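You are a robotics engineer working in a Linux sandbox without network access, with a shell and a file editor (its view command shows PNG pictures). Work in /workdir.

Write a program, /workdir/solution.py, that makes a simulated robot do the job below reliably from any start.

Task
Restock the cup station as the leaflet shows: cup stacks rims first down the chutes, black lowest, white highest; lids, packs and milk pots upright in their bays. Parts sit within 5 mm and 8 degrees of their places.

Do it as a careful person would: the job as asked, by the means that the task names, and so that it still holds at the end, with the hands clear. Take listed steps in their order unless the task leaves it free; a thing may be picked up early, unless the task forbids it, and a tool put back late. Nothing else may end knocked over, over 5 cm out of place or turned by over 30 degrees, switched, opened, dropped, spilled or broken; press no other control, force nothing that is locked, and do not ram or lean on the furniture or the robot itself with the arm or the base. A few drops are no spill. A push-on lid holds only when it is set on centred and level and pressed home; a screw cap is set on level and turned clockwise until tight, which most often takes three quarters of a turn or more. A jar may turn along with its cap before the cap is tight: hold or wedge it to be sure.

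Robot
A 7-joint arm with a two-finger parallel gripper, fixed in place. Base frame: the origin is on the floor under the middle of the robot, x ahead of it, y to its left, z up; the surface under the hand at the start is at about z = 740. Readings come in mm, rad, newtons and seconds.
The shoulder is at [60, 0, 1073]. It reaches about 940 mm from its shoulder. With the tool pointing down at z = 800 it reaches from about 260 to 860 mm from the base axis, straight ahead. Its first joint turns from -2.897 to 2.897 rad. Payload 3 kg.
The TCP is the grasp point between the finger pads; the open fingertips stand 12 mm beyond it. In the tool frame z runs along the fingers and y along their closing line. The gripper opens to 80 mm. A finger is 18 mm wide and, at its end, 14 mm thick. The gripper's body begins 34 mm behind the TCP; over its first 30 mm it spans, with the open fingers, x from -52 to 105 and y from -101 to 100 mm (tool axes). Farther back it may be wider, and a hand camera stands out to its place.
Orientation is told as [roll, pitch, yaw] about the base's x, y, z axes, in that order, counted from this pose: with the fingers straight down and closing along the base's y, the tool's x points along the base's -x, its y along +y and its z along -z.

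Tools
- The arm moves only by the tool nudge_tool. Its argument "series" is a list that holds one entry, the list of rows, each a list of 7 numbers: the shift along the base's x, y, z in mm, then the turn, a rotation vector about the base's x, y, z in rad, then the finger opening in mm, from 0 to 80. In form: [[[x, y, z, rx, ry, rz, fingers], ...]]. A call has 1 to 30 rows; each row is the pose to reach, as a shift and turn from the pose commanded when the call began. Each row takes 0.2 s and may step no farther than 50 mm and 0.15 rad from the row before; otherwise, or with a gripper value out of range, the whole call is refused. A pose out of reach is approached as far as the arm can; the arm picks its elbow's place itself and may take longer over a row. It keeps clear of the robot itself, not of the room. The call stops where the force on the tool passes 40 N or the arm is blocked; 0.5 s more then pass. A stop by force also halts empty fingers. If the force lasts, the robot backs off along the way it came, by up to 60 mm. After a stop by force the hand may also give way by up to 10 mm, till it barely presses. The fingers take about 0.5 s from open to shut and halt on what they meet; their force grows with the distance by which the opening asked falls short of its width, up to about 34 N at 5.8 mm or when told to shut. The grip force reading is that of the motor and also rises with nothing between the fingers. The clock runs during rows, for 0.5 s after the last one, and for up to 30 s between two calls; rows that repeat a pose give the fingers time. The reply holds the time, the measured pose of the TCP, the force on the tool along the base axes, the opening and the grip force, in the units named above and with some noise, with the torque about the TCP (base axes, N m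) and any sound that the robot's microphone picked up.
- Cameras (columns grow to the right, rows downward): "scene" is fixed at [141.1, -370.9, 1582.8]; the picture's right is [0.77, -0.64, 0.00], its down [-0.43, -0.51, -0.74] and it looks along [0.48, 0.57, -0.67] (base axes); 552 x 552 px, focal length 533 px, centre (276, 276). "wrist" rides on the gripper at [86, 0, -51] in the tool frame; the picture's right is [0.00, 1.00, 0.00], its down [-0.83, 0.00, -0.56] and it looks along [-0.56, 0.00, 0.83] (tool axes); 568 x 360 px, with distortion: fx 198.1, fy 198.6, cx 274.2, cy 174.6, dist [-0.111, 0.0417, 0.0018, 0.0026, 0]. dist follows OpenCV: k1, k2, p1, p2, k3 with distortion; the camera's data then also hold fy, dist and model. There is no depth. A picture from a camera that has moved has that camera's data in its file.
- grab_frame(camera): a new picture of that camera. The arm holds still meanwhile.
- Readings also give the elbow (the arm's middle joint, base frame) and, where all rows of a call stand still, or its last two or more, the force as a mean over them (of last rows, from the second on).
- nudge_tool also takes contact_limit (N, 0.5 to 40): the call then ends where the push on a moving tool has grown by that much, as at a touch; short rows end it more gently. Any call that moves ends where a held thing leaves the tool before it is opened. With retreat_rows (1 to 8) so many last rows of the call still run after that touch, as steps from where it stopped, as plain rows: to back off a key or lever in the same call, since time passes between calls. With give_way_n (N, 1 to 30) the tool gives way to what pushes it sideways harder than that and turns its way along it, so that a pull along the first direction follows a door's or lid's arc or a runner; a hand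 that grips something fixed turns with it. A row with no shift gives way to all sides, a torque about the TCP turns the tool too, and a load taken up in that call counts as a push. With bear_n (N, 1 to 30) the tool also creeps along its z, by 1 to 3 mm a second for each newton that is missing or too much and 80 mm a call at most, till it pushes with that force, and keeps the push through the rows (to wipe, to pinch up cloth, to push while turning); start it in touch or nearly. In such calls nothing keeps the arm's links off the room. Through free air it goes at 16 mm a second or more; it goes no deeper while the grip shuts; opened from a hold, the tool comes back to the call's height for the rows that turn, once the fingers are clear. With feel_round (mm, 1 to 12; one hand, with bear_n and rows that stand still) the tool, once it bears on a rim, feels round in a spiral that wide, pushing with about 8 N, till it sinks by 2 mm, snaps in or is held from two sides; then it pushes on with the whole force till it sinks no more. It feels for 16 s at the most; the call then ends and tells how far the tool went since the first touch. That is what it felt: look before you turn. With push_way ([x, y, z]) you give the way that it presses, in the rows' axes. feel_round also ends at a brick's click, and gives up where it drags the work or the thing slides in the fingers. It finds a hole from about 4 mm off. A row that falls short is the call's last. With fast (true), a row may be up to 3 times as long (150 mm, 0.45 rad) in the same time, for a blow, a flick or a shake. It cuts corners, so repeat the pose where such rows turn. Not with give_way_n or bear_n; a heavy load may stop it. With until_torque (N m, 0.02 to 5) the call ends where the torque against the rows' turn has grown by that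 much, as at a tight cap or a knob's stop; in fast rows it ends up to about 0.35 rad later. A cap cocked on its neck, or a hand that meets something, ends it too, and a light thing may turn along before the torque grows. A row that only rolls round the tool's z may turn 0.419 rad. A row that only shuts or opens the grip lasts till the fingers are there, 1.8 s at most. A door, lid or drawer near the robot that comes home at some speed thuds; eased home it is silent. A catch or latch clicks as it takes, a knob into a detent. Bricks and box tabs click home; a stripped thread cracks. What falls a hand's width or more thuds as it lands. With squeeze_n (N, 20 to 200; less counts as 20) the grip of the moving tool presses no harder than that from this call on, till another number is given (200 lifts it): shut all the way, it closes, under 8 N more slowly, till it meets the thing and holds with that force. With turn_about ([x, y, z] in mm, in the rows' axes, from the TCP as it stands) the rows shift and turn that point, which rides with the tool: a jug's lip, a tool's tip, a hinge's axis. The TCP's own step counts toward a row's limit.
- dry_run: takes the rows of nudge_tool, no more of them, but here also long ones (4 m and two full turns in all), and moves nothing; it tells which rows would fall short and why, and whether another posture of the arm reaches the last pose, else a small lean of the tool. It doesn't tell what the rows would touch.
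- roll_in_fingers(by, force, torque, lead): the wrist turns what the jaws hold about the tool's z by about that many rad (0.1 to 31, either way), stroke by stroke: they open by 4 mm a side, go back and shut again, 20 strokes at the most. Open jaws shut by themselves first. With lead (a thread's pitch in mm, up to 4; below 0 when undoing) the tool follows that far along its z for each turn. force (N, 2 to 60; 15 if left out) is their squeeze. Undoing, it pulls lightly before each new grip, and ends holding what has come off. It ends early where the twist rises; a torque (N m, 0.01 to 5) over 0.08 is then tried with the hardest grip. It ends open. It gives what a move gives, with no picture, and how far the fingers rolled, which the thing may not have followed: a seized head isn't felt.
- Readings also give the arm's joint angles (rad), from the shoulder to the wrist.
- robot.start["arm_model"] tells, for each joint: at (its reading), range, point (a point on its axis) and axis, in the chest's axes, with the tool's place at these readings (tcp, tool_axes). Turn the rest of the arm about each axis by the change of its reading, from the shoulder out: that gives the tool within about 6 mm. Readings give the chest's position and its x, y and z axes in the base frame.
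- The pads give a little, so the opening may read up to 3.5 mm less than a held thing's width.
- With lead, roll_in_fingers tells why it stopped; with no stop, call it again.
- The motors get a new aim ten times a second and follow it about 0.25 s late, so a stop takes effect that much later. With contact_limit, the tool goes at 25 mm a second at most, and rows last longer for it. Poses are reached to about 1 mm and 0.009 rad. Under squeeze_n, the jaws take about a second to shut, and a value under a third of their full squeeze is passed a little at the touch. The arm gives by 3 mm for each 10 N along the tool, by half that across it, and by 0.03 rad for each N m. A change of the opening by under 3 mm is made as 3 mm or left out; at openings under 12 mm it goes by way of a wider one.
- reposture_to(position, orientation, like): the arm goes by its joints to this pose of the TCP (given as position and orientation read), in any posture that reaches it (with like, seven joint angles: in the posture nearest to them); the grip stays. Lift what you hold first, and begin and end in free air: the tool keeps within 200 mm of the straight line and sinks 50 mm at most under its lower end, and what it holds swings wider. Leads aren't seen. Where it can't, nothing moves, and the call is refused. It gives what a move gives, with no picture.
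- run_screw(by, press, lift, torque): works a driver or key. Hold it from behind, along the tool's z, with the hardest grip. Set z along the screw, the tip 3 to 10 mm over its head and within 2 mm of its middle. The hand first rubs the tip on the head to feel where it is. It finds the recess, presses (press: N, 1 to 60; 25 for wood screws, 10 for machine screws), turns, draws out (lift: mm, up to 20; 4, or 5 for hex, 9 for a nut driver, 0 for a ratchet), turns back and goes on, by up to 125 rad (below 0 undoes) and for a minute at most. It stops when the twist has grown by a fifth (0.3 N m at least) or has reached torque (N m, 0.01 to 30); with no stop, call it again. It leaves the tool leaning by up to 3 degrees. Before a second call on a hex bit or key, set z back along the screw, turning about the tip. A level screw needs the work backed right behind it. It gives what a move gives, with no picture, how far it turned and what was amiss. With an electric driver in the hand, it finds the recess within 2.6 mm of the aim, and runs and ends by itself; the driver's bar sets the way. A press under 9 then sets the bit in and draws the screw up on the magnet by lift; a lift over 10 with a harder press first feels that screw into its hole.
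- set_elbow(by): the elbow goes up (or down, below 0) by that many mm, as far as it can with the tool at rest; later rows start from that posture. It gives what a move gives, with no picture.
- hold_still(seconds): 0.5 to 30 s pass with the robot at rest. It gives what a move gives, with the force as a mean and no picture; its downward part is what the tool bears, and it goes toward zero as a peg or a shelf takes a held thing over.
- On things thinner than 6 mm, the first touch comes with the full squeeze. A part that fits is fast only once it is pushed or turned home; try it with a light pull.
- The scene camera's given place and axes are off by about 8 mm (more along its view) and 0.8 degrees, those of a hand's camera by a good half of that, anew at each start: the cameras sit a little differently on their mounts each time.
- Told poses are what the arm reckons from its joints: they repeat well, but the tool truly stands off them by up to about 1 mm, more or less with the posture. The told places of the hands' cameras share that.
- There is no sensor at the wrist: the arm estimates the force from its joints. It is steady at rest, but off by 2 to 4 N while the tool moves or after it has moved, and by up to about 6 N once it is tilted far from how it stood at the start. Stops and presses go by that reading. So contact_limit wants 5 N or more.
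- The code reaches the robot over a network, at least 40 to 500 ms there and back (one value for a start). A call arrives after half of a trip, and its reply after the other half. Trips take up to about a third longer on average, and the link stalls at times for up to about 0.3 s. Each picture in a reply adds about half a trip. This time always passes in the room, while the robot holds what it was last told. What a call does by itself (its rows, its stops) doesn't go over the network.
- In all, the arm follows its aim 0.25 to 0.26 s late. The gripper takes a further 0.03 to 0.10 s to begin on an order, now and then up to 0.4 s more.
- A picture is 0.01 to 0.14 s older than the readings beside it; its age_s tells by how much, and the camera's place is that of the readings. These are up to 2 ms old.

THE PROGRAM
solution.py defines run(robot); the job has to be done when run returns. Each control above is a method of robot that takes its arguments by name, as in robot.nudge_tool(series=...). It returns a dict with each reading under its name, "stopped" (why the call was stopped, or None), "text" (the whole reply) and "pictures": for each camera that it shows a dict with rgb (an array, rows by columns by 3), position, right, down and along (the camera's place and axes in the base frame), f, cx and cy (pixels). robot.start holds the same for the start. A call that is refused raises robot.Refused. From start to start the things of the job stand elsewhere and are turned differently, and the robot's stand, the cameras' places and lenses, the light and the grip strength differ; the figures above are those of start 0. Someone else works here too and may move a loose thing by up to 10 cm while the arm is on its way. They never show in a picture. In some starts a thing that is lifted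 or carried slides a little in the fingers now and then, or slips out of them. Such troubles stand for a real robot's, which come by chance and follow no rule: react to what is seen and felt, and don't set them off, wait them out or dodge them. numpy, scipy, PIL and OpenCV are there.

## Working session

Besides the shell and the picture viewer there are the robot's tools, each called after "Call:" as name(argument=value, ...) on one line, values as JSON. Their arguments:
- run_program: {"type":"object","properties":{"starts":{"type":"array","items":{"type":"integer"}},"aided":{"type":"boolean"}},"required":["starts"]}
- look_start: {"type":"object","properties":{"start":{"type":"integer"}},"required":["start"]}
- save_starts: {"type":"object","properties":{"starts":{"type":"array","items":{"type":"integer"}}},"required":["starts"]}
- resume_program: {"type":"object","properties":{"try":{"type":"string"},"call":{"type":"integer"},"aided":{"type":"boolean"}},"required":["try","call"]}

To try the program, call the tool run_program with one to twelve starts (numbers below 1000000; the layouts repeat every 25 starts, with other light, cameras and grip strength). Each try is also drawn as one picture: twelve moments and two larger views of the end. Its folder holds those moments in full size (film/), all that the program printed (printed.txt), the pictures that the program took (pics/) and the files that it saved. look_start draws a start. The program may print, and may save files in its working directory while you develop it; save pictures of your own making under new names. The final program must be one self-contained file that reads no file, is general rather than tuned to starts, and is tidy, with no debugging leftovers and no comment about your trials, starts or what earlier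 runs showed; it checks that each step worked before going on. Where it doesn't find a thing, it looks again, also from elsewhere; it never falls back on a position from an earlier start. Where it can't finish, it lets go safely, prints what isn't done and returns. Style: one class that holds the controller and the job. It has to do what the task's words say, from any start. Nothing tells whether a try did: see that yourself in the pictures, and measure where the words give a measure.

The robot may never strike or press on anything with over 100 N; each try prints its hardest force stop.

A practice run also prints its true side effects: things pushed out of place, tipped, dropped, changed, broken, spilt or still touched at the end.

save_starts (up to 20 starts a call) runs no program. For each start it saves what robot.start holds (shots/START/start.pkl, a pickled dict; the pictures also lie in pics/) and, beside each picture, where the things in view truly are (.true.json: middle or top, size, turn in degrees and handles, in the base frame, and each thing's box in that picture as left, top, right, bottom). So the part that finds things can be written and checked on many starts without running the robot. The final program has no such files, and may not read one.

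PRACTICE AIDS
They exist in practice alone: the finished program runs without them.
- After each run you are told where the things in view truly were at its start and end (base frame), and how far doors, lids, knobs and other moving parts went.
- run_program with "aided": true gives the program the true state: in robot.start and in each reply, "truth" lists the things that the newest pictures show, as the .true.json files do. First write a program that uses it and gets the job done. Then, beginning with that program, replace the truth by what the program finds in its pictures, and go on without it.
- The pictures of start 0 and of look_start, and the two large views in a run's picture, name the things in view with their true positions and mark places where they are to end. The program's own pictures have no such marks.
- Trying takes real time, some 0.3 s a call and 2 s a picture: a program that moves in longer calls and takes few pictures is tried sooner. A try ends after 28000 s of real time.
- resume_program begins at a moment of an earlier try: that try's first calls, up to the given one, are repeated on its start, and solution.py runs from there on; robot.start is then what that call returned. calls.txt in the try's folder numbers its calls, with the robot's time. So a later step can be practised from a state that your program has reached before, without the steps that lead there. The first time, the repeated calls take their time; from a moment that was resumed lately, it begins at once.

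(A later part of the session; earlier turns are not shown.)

```bash
cd /workdir; ls; wc -l src/*.py; cat build.sh; cat par.sh; cat devbase.py
```

```text
base.py
build.sh
cal.pkl
cal2.pkl
cal5.npy
cal6.npy
col.py
core.py
dev1.py
dev2.py
devbase.py
e1.py
e2.py
e3.py
e4.py
e5.py
e6.py
ed.py
ex1.py
ex2.py
ex3.py
ex4.py
exlib.py
g0.py
kin.py
lf.py
m1.py
mont.py
o1.py
o10.py
o11.py
o12.py
o2.py
o3.py
o4.py
o5.py
o6.py
o7.py
o8.py
o9.py
off.py
p1.py
p10.py
p11.py
p2.py
p3.py
p4.py
p5.py
p6.py
p7.py
p8.py
p9.py
par.sh
pics
q1.py
q10.py
q11.py
q12.py
q2.py
q3.py
q4.py
q5.py
q6.py
q7.py
q8.py
q9.py
r1.py
r2.py
r3.py
r4.py
r5.py
r6.py
r7.py
r8.py
runp1.sh
runs
s1.py
s10.py
s2.py
s3.py
s4.py
s5.py
s6.py
s7.py
s8.py
s9.py
shots
solution.py
src
src_old1
start0
t1.py
t2.py
t3.py
t4.py
t5.py
t6.py
t7.py
t8.py
tb.py
tl.py
v
  176 src/a_head.py
  159 src/b_model.py
  187 src/c_cam.py
  131 src/d_arm.py
  134 src/e_path.py
  140 src/f_station.py
  233 src/g_parts.py
  243 src/h_plan.py
  178 src/i_hand.py
  185 src/j_job.py
    4 src/z_run.py
 1770 total
#!/bin/bash
# usage: build.sh [dev files...]
cd /workdir; cat src/[a-y]_*.py > core.py
if [ $# -gt 0 ]; then cat core.py "$@" > solution.py; fi
#!/bin/bash
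# par.sh script args... : splits args over two processes
export OMP_NUM_THREADS=1; cd /workdir; s=$1; shift; a=(); b=(); k=0
for x in "$@"; do if [ $((k%2)) = 0 ]; then a+=($x); else b+=($x); fi; k=$((k+1)); done
(timeout 570 python3 $s "${a[@]}" > v/pa.txt 2>&1 &  timeout 570 python3 $s "${b[@]}" > v/pb.txt 2>&1; wait); cat v/pa.txt v/pb.txt


import pickle, time, sys, traceback
np.set_printoptions(precision=1,suppress=True,linewidth=200)
def err(A,B):
    D=inv(A)@B; return np.r_[D[:3,3],Rotation.from_matrix(D[:3,:3]).as_rotvec()/DEG]
class Logged(Restocker):
    def __init__(s,robot):
        s.log=[]; s.notes=[]; s.t0=time.time(); super().__init__(robot)
    def note(s,*a):
        s.notes.append(f'[{len(s.log)}] '+' '.join(str(round(float(x),2) if isinstance(x,(float,np.floating)) else x) for x in a))
    def at(s,p): return carry(inv(s.station),[p[:3,3]])[0].round()
    def state(s):
        return dict(mount=s.mount,station=s.station,home=s.home,shelf=s.shelf,lost=[(p.sort.name,p.pose) for p in s.lost],parts=[(p.sort.name,p.pose,[k for k,q in enumerate(s.slots) if q is p.slot],p.hold if p is s.held else None) for p in s.parts])
    def look(s):
        if s.held: s.held.pose=s.tool()@s.held.hold
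        r=s.robot.grab_frame(camera="wrist"); p=r['pictures']['wrist']; v=s.view(p); v.truth=r.get('truth'); v.n=len(s.log)
        f=sys._getframe(1); names=[]
        while f and len(names)<4: names.append(f.f_code.co_name); f=f.f_back
        s.log.append(dict(tag=' '.join(names),picture={k:x for k,x in p.items() if k!='rgb'},reading={k:x for k,x in s.reading.items() if k not in('pictures','truth')},truth=r.get('truth'),state=s.state()))
        return v
    def sight_load(s,view,*a,**k):
        q=super().sight_load(view,*a,**k); p=s.held
        s.note('  load',q,err(PADS,p.hold@inv(p.nominal)@PADS),s.reading['grip_width']); return q
    def fit_station(s,views):
        f,q=super().fit_station(views); s.note('  stat',q,err(s.station,f)[[0,1,2,5]]); return f,q
    def presence(s,part,view):
        q=super().presence(part,view)
        if q<0.4: s.note('  faint',part.sort.name,s.at(part.pose),q)
        return q
    def heed(s,r):
        if r['stopped']: s.note('  STOP',r['stopped'][:70],r['wrist_force'],s.at(pose(r['position'])))
        super().heed(r)
    def grip(s,o):
        w=super().grip(o)
        if o==0: s.note('  width',w)
        return w
    def take(s,plan):
        part=plan.part; part.nominal=plan.hold; g=inv(plan.hold)@PADS@inv(DOWN); a=Rotation.from_matrix(g[:3,:3]).as_euler('ZYX',degrees=True)
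        s.note('TAKE' if s.errand else 'RESCUE',part.sort.name,s.at(part.pose),'room',plan.room,'level',g[2,3],'skew/lean/roll',a,'q',plan.joints)
        return super().take(plan)
    def put(s,slot,plan):
        s.note('PUT',[k for k,q in enumerate(s.slots) if q is slot],'room',plan.room,'q',plan.joints); return super().put(slot,plan)
    def set_down(s):
        p=s.held; s.note('SET DOWN'); super().set_down(); s.note('  at',s.at(p.pose))
    def drag(s,plan):
        s.note('DRAG',plan.part.sort.name,s.at(plan.part.pose),'room',plan.room,'way',plan.way@s.station[:3,:3]); super().drag(plan); s.note('  dragged',s.reading['wrist_force'],s.reading['text'][:0])
    def seated(s,part,view):
        q=super().seated(part,view)
        if not q: s.note('  unseen',part.sort.name,s.at(part.pose),s.seek([view],s.outline(part),part.pose,part.pose@NEARBY)[0],s.colour_share(part,part.pose,*part.sort.patches[-1],[view]))
        return q
    def slide_station(s,goal):
        s.note('SLIDE',err(s.home,goal)); super().slide_station(goal); s.note('  slid',s.reading['wrist_force'])
    def find_parts(s,views):
        old=list(s.parts); super().find_parts(views)
        s.note('FOUND',len(s.parts),[(p.sort.name,s.at(p.pose).tolist(),round(float(p.score),2),round(float(p.pose[2,2]),1)) for p in s.parts if not any(p is o for o in old)] if old else min([p.score for p in s.parts]+[9]))
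    def report(s,t):
        s.note('SETBACK',t); print(f'[{len(s.log)}]',str(t)[:70],end='; ')
    def save(s):
        pickle.dump(dict(start={k:x for k,x in s.robot.start.items() if k!='pictures'},log=s.log,end=s.state()),open('log.pkl','wb'))
        open('notes.txt','w').write('\n'.join(s.notes)+'\n')
Job=Logged
def run(robot):
    j=Job(robot)
    try: j.restock()
    except Exception as e: j.note('ERR',traceback.format_exc()); print('ERR',repr(e))
    j.save(); print('filled',sum(bool(x.part) for x in j.slots),round(time.time()-j.t0),j.reading['clock'])
```

```bash
cd /workdir; cat src/a_head.py src/b_model.py src/c_cam.py
```

```text
"""Restocks the cup station as its leaflet shows.

The hand camera finds the station and the parts. Each part is then picked and
put in its place along paths that are checked against a model of the table,
and each step is verified by a picture or by the readings of the gripper.

Lengths are in mm and poses are 4 x 4 matrices. The station's frame lies on the
table under its middle, with x to the right, y to the back and z up; a part's
frame lies in the middle of its foot.
"""
from copy import copy
from itertools import product
from types import SimpleNamespace as Record

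import cv2
import numpy as np
from numpy.linalg import inv, norm
from scipy.ndimage import gaussian_filter1d, map_coordinates
from scipy.optimize import least_squares
from scipy.sparse.csgraph import dijkstra
from scipy.spatial import ConvexHull
from scipy.spatial.transform import Rotation

X, Y, Z = np.eye(3)
DEG = np.pi / 180


def pose(shift=(0, 0, 0), turn=(0, 0, 0)):
    """Poses from shifts and rotation vectors."""
    shift, turn = np.broadcast_arrays(np.asarray(shift, float), np.asarray(turn, float))
    result = np.zeros(shift.shape[:-1] + (4, 4))
    rotation = Rotation.from_rotvec(np.array(turn).reshape(-1, 3))
    result[..., :3, :3] = rotation.as_matrix().reshape(shift.shape + (3,))
    result[..., :3, 3] = shift
    result[..., 3, 3] = 1
    return result


def spin(axis, degrees):
    """Poses that turn about an axis."""
    return pose(turn=np.multiply.outer(np.multiply(degrees, DEG), axis))


def carry(frames, points):
    """Points of a frame, or of several frames, in the parent's axes."""
    points = np.asarray(points, float)
    return points @ frames[..., :3, :3].swapaxes(-1, -2) + frames[..., None, :3, 3]


def difference(start, end):
    """The shift and the rotation vector that lead from one pose to another."""
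    turn = end[..., :3, :3] @ start[..., :3, :3].swapaxes(-1, -2)
    axis = turn[..., [2, 0, 1], [1, 2, 0]] - turn[..., [1, 2, 0], [2, 0, 1]]
    angle = np.arctan2(norm(axis, axis=-1), np.einsum("...ii", turn) - 1)
    return end[..., :3, 3] - start[..., :3, 3], unit(axis) * angle[..., None]


def apart(first, second):
    """How unlike two poses are: their distance, with a mm added for each degree."""
    shift, turn = difference(first, second)
    return norm(shift, axis=-1) + norm(turn, axis=-1) / DEG


def unit(vectors):
    return vectors / (norm(vectors, axis=-1, keepdims=True) + 1e-12)


def lattice(xs, ys, zs):
    return np.array(list(product(xs, ys, zs)), float)


def ring(radius, z, count=16):
    angles = np.arange(count) * 2 * np.pi / count
    return np.c_[radius * np.cos(angles), radius * np.sin(angles), np.full(count, z)]


def bounded(corners, planes):
    return Record(corners=corners, planes=planes, low=corners.min(0), high=corners.max(0))


def solid(*corners):
    """The convex solid round some points; bevel planes make distances true at its edges."""
    corners = np.vstack(corners)
    bevels = unit(np.delete(lattice(*[(-1, 0, 1)] * 3), 13, axis=0))
    normals = np.unique(np.vstack([ConvexHull(corners).equations[:, :3], bevels]).round(6), axis=0)
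    return bounded(corners, np.c_[normals, -(corners @ normals.T).max(0)])


def block(xs, ys, zs):
    return solid(lattice(xs, ys, zs))


def moved(frame, solids):
    back = inv(frame)
    return [bounded(carry(frame, s.corners), s.planes @ back) for s in solids]


def skin(solids, step):
    """Points that cover the surface of some solids."""
    points = []
    for s in solids:
        for a, b, c in s.corners[ConvexHull(s.corners).simplices]:
            n = int(max(norm(b - a), norm(c - a), norm(c - b)) / step * 2) + 1
            u, v = np.mgrid[:n + 1, :n + 1].reshape(2, -1, 1) / n
            points.append((a + u * (b - a) + v * (c - a))[(u + v)[:, 0] < 1.001])
    points = np.vstack([s.corners for s in solids] + points)
    return points[np.unique((points / step).round(), axis=0, return_index=True)[1]]


def clearance(points, solids, limit):
    """For each set of points, how far it stays from the solids, up to a limit."""
    least = np.full(len(points), float(limit))
    points = np.ascontiguousarray(points.transpose(2, 0, 1), np.float32)
    low, high = points.min(2).T, points.max(2).T
    for s in solids:
        floor, top = np.float32(s.low - limit), np.float32(s.high + limit)
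        sets = np.flatnonzero(((high > floor) & (low < top)).all(1) & (least > -5))
        if len(sets):
            near = points[:, sets]
            rows, columns = np.nonzero(((near > floor[:, None, None]) & (near < top[:, None, None])).all(0))
            planes = np.float32(s.planes)
            gaps = (planes[:, :3] @ near[:, rows, columns] + planes[:, 3:]).max(0)
            np.minimum.at(least, sets[rows], gaps.astype(float))
    return least


def hidden(eye, points, solids):
    """Which of the points a solid hides from the eye."""
    low, high = np.vstack([points, eye]).min(0), np.vstack([points, eye]).max(0)
    result = np.zeros(len(points), bool)
    for s in solids:
        if (s.low <= high).all() and (s.high >= low).all():
            rate = (points - eye) @ s.planes[:, :3].T + 1e-9
            cross = -(s.planes @ np.r_[eye, 1]) / rate
            enter, leave = np.where(rate < 0, cross, 0).max(1), np.where(rate > 0, cross, np.inf).min(1)
            result |= enter < np.minimum(leave, 0.985)
    return result


def blur(image, width):
    return cv2.GaussianBlur(image, (0, 0), width)


def sample(image, pixels):
    """The values of a picture between its pixels."""
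    if image.ndim == 3:
        return np.stack([sample(image[..., k], pixels) for k in range(image.shape[2])], -1)
    return map_coordinates(image, [pixels[..., 1], pixels[..., 0]], order=1, mode="nearest")


def edge(corners, contrast=0, step=4.0, closed=True):
    """Samples along a line that has its inside on the left, as seen by the camera.

    Each row holds a point, the line's direction and the contrast: 1 where the
    inside is the lighter, -1 where it is the darker and 0 where it may be either.
    """
    corners = np.asarray(corners, float)
    if closed:
        corners = np.vstack([corners, corners[:1]])
    legs = np.diff(corners, axis=0)
    ends = np.cumsum(norm(legs, axis=1))
    count = max(2, int(ends[-1] / step))
    along = (np.arange(count) + 0.5) * ends[-1] / count
    leg = np.searchsorted(ends, along)
    way = unit(legs[leg])
    return np.c_[corners[leg + 1] - way * (ends[leg] - along)[:, None], way, np.full(count, contrast)]


def silhouette(corners, eye, contrast=0, step=4.0):
    """The outline of a convex body as seen from a point."""
    ahead = unit(corners.mean(0) - eye)
    right = unit(np.cross(ahead, (0.1, 0.2, 1)))
    rays = corners - eye
    flat = rays @ np.array([right, np.cross(right, ahead)]).T / np.maximum(rays @ ahead, 1)[:, None]
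    return edge(corners[ConvexHull(flat).vertices], contrast, step)


TABLE = 740.0
AMPLE_ROOM, LEAST_ROOM = 12, 2
PICK_GAP, RELEASE_GAP = 16, 7
LIKENESS = 0.3
PATIENCE = 12
SAG = 0.22
PROBES = pose([(0, 0, 0), (0, 0, 0), (1.5, 0, 0), (-1.5, 0, 0), (0, 1.5, 0), (0, -1.5, 0)])
NEARBY = pose(lattice(range(-3, 4), range(-3, 4), [0]))
DOWN = spin(Y, 180)
LEVERS = np.array([600, 600, 450, 450, 250, 250, 100])

# The hand, in the tool's frame.
CAMERA = np.array([86.0, 0, -51])
PADS = pose(8 * Z)
FINGER = [block((-9, 9), (0, 14), (-7, 12)),
          solid(lattice((-9, 9), (0, 14), [-7]), lattice((-10.5, 10.5), (8, 26), (-24, -35)))]
PALM = [solid(lattice((-18, 18), (-94, 94), [-35]), lattice((-21, 21), (-101, 101), [-46]),
              lattice((-27, 27), (-103, 103), [-75]), lattice((-32, 32), (-100, 103), [-115])),
        block((-52, -26), (-16, 16), (-82, -46)),
        solid(lattice((78, 98), (-15, 15), [-44]), lattice((68, 106), (-15, 15), [-60]),
              lattice((50, 102), (-15, 15), [-80]), lattice((28, 50), (-6, 6), [-100])),
        block((-35, 35), (-92, -30), (-145, -110)),
        solid(ring(46, -98), ring(46, -285))]
FINGER_POINTS = skin(FINGER, 5)
PALM_POINTS = np.vstack([skin(PALM[:3], 9), skin(PALM[3:], 22)])

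# The station.
TOWER_FACES = (-206.2, -141.4, 141.4, 206.2)
TOWER_SIDE = ((-102.4, 8), (-102.2, 81), (-92.4, 89), (-41.8, 98.7), (-35.3, 106),
              (-53.8, 128.6), (-44.5, 137), (4.7, 146), (13, 154.3),
              (-6.4, 176.4), (3.4, 185), (52.2, 193.6), (108.8, 147.7), (108.7, 8))
TIERS = (TOWER_SIDE[:4] + ((108.7, 99), (108.7, 8)),
         TOWER_SIDE[5:8] + ((108.8, 147.7), (108.7, 50), (12, 50)),
         TOWER_SIDE[9:13] + ((60, 100),))
TOWERS = [solid([(x, y, z) for x in faces for y, z in tier])
          for faces in (TOWER_FACES[:2], TOWER_FACES[2:]) for tier in TIERS]
PLATE_TOP = 20.2
PLATE = block((-105, 105), (-108.3, -62.5), (0, PLATE_TOP))
PACK_BAYS = block((-105.5, 105.5), (10.5, 63), (0, 76.5))
LID_BAYS = ([block((x - 1.2, x + 1.2), (-60, 11), (0, 36.5)) for x in (-104, -34.6, 34.6, 104)]
            + [block((-105, 105), (-60, -57.5), (0, 36.5))])
FOOT = block((-208.8, 208.8), (-112, 109), (0, 7.4))
STATION = TOWERS + [PACK_BAYS, PLATE, FOOT] + LID_BAYS
STATION_POINTS = skin(STATION, 15)
DIVIDER = pose((0, 36.7, 74.5)) @ spin(Z, 90) @ DOWN
WELL_RADIUS = 17.1
WELLS = lattice((-74.85, -24.95, 24.95, 74.85), [-85.9], [PLATE_TOP])

# The pictures of the station and of the table round it: a point, the camera's distance, side and tilt.
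STATION_SHOTS = [((0, -86, 20), *shot) for shot in (
    (310, 0, 0), (290, -70, 20), (290, 70, 20), (340, 125, 5), (230, 0, 20), (330, 0, -20), (340, -125, 5))]
TABLE_SPOTS = [(x, y, 50) for x, y in (
    (-400, 150), (-400, -60), (-300, -230), (0, -230), (0, 100), (300, -230), (400, -60), (400, 150))]
SCAN_TURNS = (50, -50)

# The shelf with the leaflet, from the middle of its front edge, and the walls round the table.
SHELF_BOARD = block((-226, 226), (0, 190), (88.5, 103.5))
LEAFLET = np.array([(-210, 21, 104), (210, 21, 104), (210, 168, 362), (-210, 168, 362)], float)
SHELF = [SHELF_BOARD, solid(LEAFLET, LEAFLET * (1, 0, 1) + 190 * Y)]
SHELF += [block((x - 8, x + 8), (8, 190), (0, 89)) for x in (-200, 200)]
SHELF_ZONE = solid([(x, y, z) for x in (-330, 330)
                    for y, z in ((120, 0), (120, 130), (300, 390), (500, 390), (500, 0))])
WALLS = [block((-900, 900), (300, 600), (0, 1200)),
         block((-1000, -690), (-300, 600), (0, 1200)), block((690, 1000), (-300, 600), (0, 1200))]

# Paints: ranges of lightness and of warmth (red less blue), both against the table's colour.
BLACK = (0, 0.24, -0.45, 0.3)
BROWN = (0.18, 0.55, 0.4, 0.85)
WHITE = (0.5, 3, -0.17, 0.15)
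GREY = (0.28, 1.2, -0.17, 0.22)
WOOD = (0.28, 1.0, 0.17, 0.58)
YELLOW = (0.15, 0.8, 0.6, 2)
GOLD = (0, 0.55, 0.3, 2)
NAVY = (0, 0.55, -3, -0.35)
BLUE = (0.35, 3, -2, -0.2)


def turned(*profile):
    """A round solid from pairs of radius and height."""
    return solid(*(ring(radius, z, 36) for radius, z in profile))


def facing(points, normals):
    """A patch of surface: rows of a point and its normal."""
    return np.c_[points, unit(np.broadcast_to(normals, points.shape))]


def rests(height, *ways):
    """The poses in which a part comes to rest over the origin: upright, or turned with its middle so high."""
    return [np.eye(4)] + [pose(Z * z, DEG * turn) @ pose(-Z * height / 2) for turn, z in ways]


def band(radius, *heights):
    points = np.vstack([ring(radius, z) for z in heights])
    return facing(points, points * (1, 1, 0) / radius + 0.1 * Z)


CUP = Record(name="cup stack", height=135.5, width=44, gaps=(37, 50), taper=0.214, disc=(19.1, 135.5),
             solids=[solid(ring(28.6, 0), ring(28.6, 70), ring(19.5, 135.5))],
             bodies=[turned((28, 0), (28, 68)), turned((26.2, 69), (19.1, 135.5))],
             marks=[ring(19.1, 135.5, 36), ring(17.9, 135.5, 36)], rests=rests(135.5, (90 * Y, 28)))
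LID = Record(name="lid stack", height=45.5, width=61, gaps=(54, 65), taper=0, disc=(25.5, 45),
             solids=[solid(ring(31, 0), ring(31, 39), ring(25.5, 45.5))],
             bodies=[turned((30.2, 0), (30.4, 38)), turned((26.9, 39), (25, 45.5))],
             marks=[ring(25, 45.5, 36)], rests=rests(45.5, (90 * Y, 30.3), (180 * Y, 22.8)))
POT = Record(name="pot", height=26, width=38, gaps=(27, 42), taper=0, disc=(16.7, 25.9),
             solids=[solid(ring(14, 0), ring(19.4, 22), ring(19.4, 26))],
             bodies=[turned((14.1, 0), (17.3, 24.5)), turned((18.7, 25.2), (18.8, 26))],
             marks=[ring(16.75, 26, 36)], rests=rests(26, (80 * Y, 16.2), (180 * Y, 13)))
BOX = block((-14.25, 14.25), (-21.65, 21.65), (0, 58))
FILLING = block((-11.5, 11.5), (-18.5, 18.5), (58, 99))
PACK = Record(name="pack", height=99, width=37, gaps=(16, 46), taper=0, disc=None, solids=[BOX, FILLING],
              bodies=[BOX, FILLING], marks=[BOX.corners[[1, 5, 7, 3]]],
              rests=rests(99, (90 * Y, 14.25), (90 * X, 21.65)))
BOX_SIDES = np.vstack([facing(lattice([14.5 * side], (-14, 0, 14), (12, 26, 40)), side * X) for side in (-1, 1)]
                      + [facing(lattice((-8, 0, 8), [22 * side], (8, 16, 24)), side * Y) for side in (-1, 1)])
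FILLING_CORE = facing(lattice((-5, 5), (-9, 0, 9), (68, 80)), 0 * Z)
LID_FACES = np.vstack([facing(ring(19, 45.5), Z), band(30.5, 20)])
for shape in (CUP, LID, POT, PACK):
    shape.points = skin(shape.solids, 10)


def sort(name, kind, count, patches, ragged=False):
    """A sort of part; the outline of a ragged filling tells nothing."""
    return Record(name=f"{name} {kind.name}", kind=kind, count=count, patches=patches,
                  outlined=kind.bodies[:1] if ragged else kind.bodies)


CUPS = [sort(name, CUP, 2, [(band(23, 90, 105, 120), paint), (facing(ring(9, 135), Z), WHITE)])
        for name, paint in (("black", BLACK), ("brown", BROWN), ("white", WHITE))]
PACKS = [sort("stirrer", PACK, 2, [(BOX_SIDES, GREY), (FILLING_CORE, WOOD)]),
         sort("sugar", PACK, 2, [(BOX_SIDES, YELLOW), (FILLING_CORE, GOLD)], ragged=True),
         sort("coffee", PACK, 2, [(BOX_SIDES, NAVY), (FILLING_CORE, NAVY)], ragged=True)]
LIDS = [sort("black", LID, 2, [(LID_FACES, BLACK)]), sort("white", LID, 1, [(LID_FACES, WHITE)])]
MILK = sort("milk", POT, 4, [(facing(ring(13, 26), Z), BLUE)])
SORTS = CUPS + PACKS + LIDS + [MILK]

# How each kind is handled: the levels at which it may be held, the leans of the hand, its turns
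# about its own axis, how deep its place is, and the poses over its seat at which it is let go.
ROUND = np.arange(0, 360, 6)
HANDLING = {
    CUP.name: Record(levels=(110, 122), leans=(0, 15, 30, 45, -15, -30, 60, 75), turns=ROUND, depth=100,
                     releases=[(0, pose((0, 3.2, 2)))]),
    PACK.name: Record(levels=(74, 86), leans=(0, 10, -10, 20, -20, 32, -32), turns=(0, 180), depth=25,
                      releases=[(0, pose(Z))]),
    LID.name: Record(levels=(35,), leans=(0, -20, 20, -30, 30, 45), turns=ROUND, depth=29,
                     releases=[(0.2 * drop, pose(Z * drop)) for drop in (8, 15, 20, 24, 28)]
                     + [(5 + 0.15 * norm(slant), pose(28.5 * Z, DEG * np.array(slant)) @ pose(-4.5 * Z))
                        for slant in ((8, 8, 0), (8, -8, 0), (11, 11, 0), (11, -11, 0))]),
    POT.name: Record(levels=(23,), leans=(0, 15, -15, 25, -25, 35, -35), turns=ROUND, depth=9,
                     releases=[(0.4 * drop, pose(Z * drop)) for drop in (3, 6, 9, 12)])}

# What belongs where, step by step as in the leaflet.
STEPS = [[(cups, pose((x, y, z)) @ spin(X, 45) @ pose((0, 29.1, -99.7)))
          for cups, (y, z) in zip(CUPS, ((-102, 81), (-54, 129), (-6, 177)))] for x in (-173.8, 173.8)]
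STEPS += [[(PACKS[k // 2], pose(((k - 2.5) * 34.7, 37, 52))) for k in (0, 1, 5, 4, 2, 3)],
          [(LIDS[x == 0], pose((x, -22.8, 8))) for x in (-69.5, 69.5, 0)],
          [(MILK, pose((x, y, 11))) for x, y, _ in WELLS[[0, 3, 1, 2]]]]

class Setback(Exception):
    """A step did not work out."""


class NoWay(Setback):
    """The arm cannot get to where it should."""


class Restocker:
    """The controller and the job."""

    def __init__(self, robot):
        self.robot = robot
        self.reading = robot.start
        self.opening = 80.0
        self.mount = inv(self.tool()) @ self.told(robot.start["pictures"]["wrist"])
        self.station = None
        self.home = None
        self.unsure = False
        self.shelf = []
        self.parts = []
        self.lost = []
        self.held = None
        self.errand = None
        self.way_out = []
        self.setbacks = 0
        self.scans = 0
        self.steps = [[Record(sort=sort, seat=seat, part=None) for sort, seat in step] for step in STEPS]
        self.slots = sum(self.steps, [])
        self.random = np.random.default_rng(0)
        self.learn_arm(robot.start)

    # ----- pictures -----

    @staticmethod
    def told(picture):
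        """The pose that a picture gives for its camera."""
        axes = np.array([picture[name] for name in ("right", "down", "along")], float).T
        return pose(picture["position"], Rotation.from_matrix(axes).as_rotvec())

    def view(self, picture, on_hand=True):
        """A picture with its camera and a mask of what the hand leaves free."""
        rgb = np.asarray(picture["rgb"], np.float32)
        view = Record(rgb=rgb, grey=rgb.mean(2), told=self.told(picture), on_hand=on_hand, tool=self.tool(),
                      focus=np.array([picture["f"], picture.get("fy", picture["f"])]),
                      centre=np.array([picture["cx"], picture["cy"]]),
                      lens=picture.get("dist", [0] * 5), tones=None,
                      free=np.ones(rgb.shape[:2], np.uint8))
        smooth = blur(rgb, 0.9)
        view.smooth, view.slopes = smooth, np.stack(np.gradient(smooth, axis=(1, 0)), -1)
        view.grain = max(1.5, 2 * float(np.median(norm(view.slopes, axis=(2, 3)))))
        if on_hand:
            palm = block((-18, 21), (-101, 101), (-46, -35))
            for s in moved(view.tool, self.fingers(self.reading["grip_width"]) + [palm]):
                outline = cv2.convexHull(self.project(view, skin([s], 25)).astype(np.int32))
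                cv2.fillConvexPoly(view.free, outline, 0)
        view.free = cv2.erode(view.free, np.ones((9, 9) if on_hand else (3, 3)), borderValue=0)
        return view

    def look(self):
        if self.held:
            self.held.pose = self.tool() @ self.held.hold
        return self.view(self.robot.grab_frame(camera="wrist")["pictures"]["wrist"])

    def eye(self, view):
        """The camera's pose; that of the hand's camera follows from its measured mount."""
        return view.tool @ self.mount if view.on_hand else view.told

    def project(self, view, points):
        eye = self.eye(view)
        local = (points - eye[:3, 3]) @ eye[:3, :3]
        x, y = np.moveaxis(np.clip(local[..., :2] / np.maximum(local[..., 2:], 1e-3), -4, 4), -1, 0)
        k1, k2, p1, p2, k3 = view.lens
        r = x * x + y * y
        gain = 1 + r * (k1 + r * (k2 + r * k3))
        bent = np.stack([x * gain + 2 * p1 * x * y + p2 * (r + 2 * x * x),
                         y * gain + 2 * p2 * x * y + p1 * (r + 2 * y * y)], -1)
        return bent * view.focus + view.centre

    def flatten(self, view, image, points):
        """The picture as it falls on a grid of points, and where it is valid."""
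        pixels = self.project(view, points).astype(np.float32)
        return (cv2.remap(image, pixels, None, cv2.INTER_LINEAR, borderMode=cv2.BORDER_REPLICATE),
                cv2.remap(view.free, pixels, None, cv2.INTER_NEAREST) > 0)

    @staticmethod
    def floor_grid(frame, xs, ys, z):
        """A level grid of points in a frame, with y along the rows."""
        return carry(frame, np.stack(np.broadcast_arrays(xs[None], ys[:, None], z), -1))

    @staticmethod
    def fingers(opening):
        return [s for side in (0, 180)
                for s in moved(spin(Z, side) @ pose(Y * opening / 2), FINGER)]

    # ----- matching models to pictures -----

    def cast(self, view, frames, edges):
        """Where edge samples fall in a picture, and the direction toward their inside."""
        pixels = self.project(view, carry(frames, edges[:, :3]))
        way = unit(self.project(view, carry(frames, edges[:, :3] + 0.3 * edges[:, 3:6])) - pixels)
        return pixels, way[..., ::-1] * (1, -1)

    @staticmethod
    def pick_pixels(image, pixels):
        columns = np.clip(pixels[..., 0] + 0.5, 0, image.shape[1] - 1).astype(int)
        rows = np.clip(pixels[..., 1] + 0.5, 0, image.shape[0] - 1).astype(int)
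        return image[rows, columns]

    def in_sight(self, view, points, solids):
        seen = self.pick_pixels(view.free, self.project(view, points)) > 0
        return seen & ~hidden(self.eye(view)[:3, 3], points, solids)

    def agreement(self, view, frames, edges):
        """For each pose of a model, how well each of its samples lies on an edge, up to 1."""
        pixels, inward = self.cast(view, frames, edges)
        slopes = self.pick_pixels(view.slopes, pixels)
        across = np.einsum("...cd,...d->...c", slopes, inward)
        power = (slopes ** 2).sum((-1, -2))
        fit = (across ** 2).sum(-1) / (power + 1e-9)
        score = (2 * fit - 1) * power / (power + view.grain ** 2)
        score = np.where(across.sum(-1) * edges[:, 6] < 0, np.minimum(score, 0), score)
        return np.maximum(score, -0.2) * self.pick_pixels(view.free, pixels)

    def seek(self, views, model, frame, trials):
        """Of some poses near a frame, the one at which a model's edges fit best, with its score."""
        total, count = np.zeros(len(trials)), 0
        for view in views:
            edges = model(view, frame)
            count += len(edges)
            for first in range(0, len(trials) if len(edges) else 0, 1000):
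                batch = slice(first, first + 1000)
                total[batch] += self.agreement(view, trials[batch], edges).sum(1)
        return total.max() / max(count, 20), trials[total.argmax()]

    def trace(self, view, frame, edges, reach):
        """The nearest edges in a picture: their pixels, normals and trust."""
        pixels, inward = self.cast(view, frame, edges)
        steps = np.arange(-reach - 0.5, reach + 0.51, 0.25)
        line = pixels[:, None] + steps[:, None] * inward[:, None]
        side = 0.8 * inward[:, None, ::-1] * (1, -1)
        profile = sum(sample(view.rgb, line + k * side) for k in (-1, 0, 1)) / 3
        slope = gaussian_filter1d(profile[:, 4:] - profile[:, :-4], 1.2, axis=1, mode="nearest")
        strength = norm(slope, axis=2) * (slope.sum(2) * edges[:, 6:] >= 0)
        peak = np.zeros(strength.shape, bool)
        peak[:, 1:-1] = (strength[:, 1:-1] > strength[:, :-2]) & (strength[:, 1:-1] >= strength[:, 2:])
        liking = peak * strength * np.exp(-(steps[2:-2] / reach) ** 2)
        best = np.clip(liking.argmax(1), 1, strength.shape[1] - 2)
        before, at, after = (strength[np.arange(len(best)), best + k] for k in (-1, 0, 1))
        offset = steps[best + 2] + 0.125 * (before - after) / np.minimum(before - 2 * at + after, -1e-6)
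        trust = peak.any(1) * np.clip(at / (3 * view.grain) - 0.4, 0, 1)
        return pixels + (offset * (trust > 0))[:, None] * inward, inward, trust

    def fit(self, views, model, place, slack, reaches=(4, 2.5, 1.5, 1.5)):
        """The numbers that lay a model's edges on those in the pictures.

        place(numbers) gives the model's pose, model(view, pose) its edges in sight, and
        slack how far each number may be expected to lie from zero.
        """
        slack = np.asarray(slack, float)
        numbers = np.zeros(len(slack))
        for reach in reaches:
            frame = place(numbers)
            matches = []
            for view in views:
                edges = model(view, frame)
                if len(edges):
                    matches.append((view, edges[:, :3], *self.trace(view, frame, edges, reach)))

            def misses(values):
                trial = place(values)
                gaps = [((self.project(view, carry(trial, points)) - pixels) * normals).sum(1)
                        for view, points, pixels, normals, _ in matches]
                return np.concatenate([*gaps, values / slack])

            trust = np.concatenate([*(match[4] for match in matches), np.ones(len(slack))])
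            for _ in range(5):
                miss = misses(numbers)
                rates = np.transpose([misses(numbers + step) - miss for step in np.diag(slack * 0.01)])
                weights = trust / (1 + (miss / (0.25 * reach)) ** 2)
                weights[-len(slack):] = 1
                normal = rates.T * weights
                numbers = numbers - np.linalg.solve(normal @ rates, normal @ miss) * slack * 0.01
        miss = misses(numbers)[:-len(slack)]
        return numbers, float((trust[:-len(slack)] * (np.abs(miss) < 0.8)).sum() / max(len(miss), 1))
```

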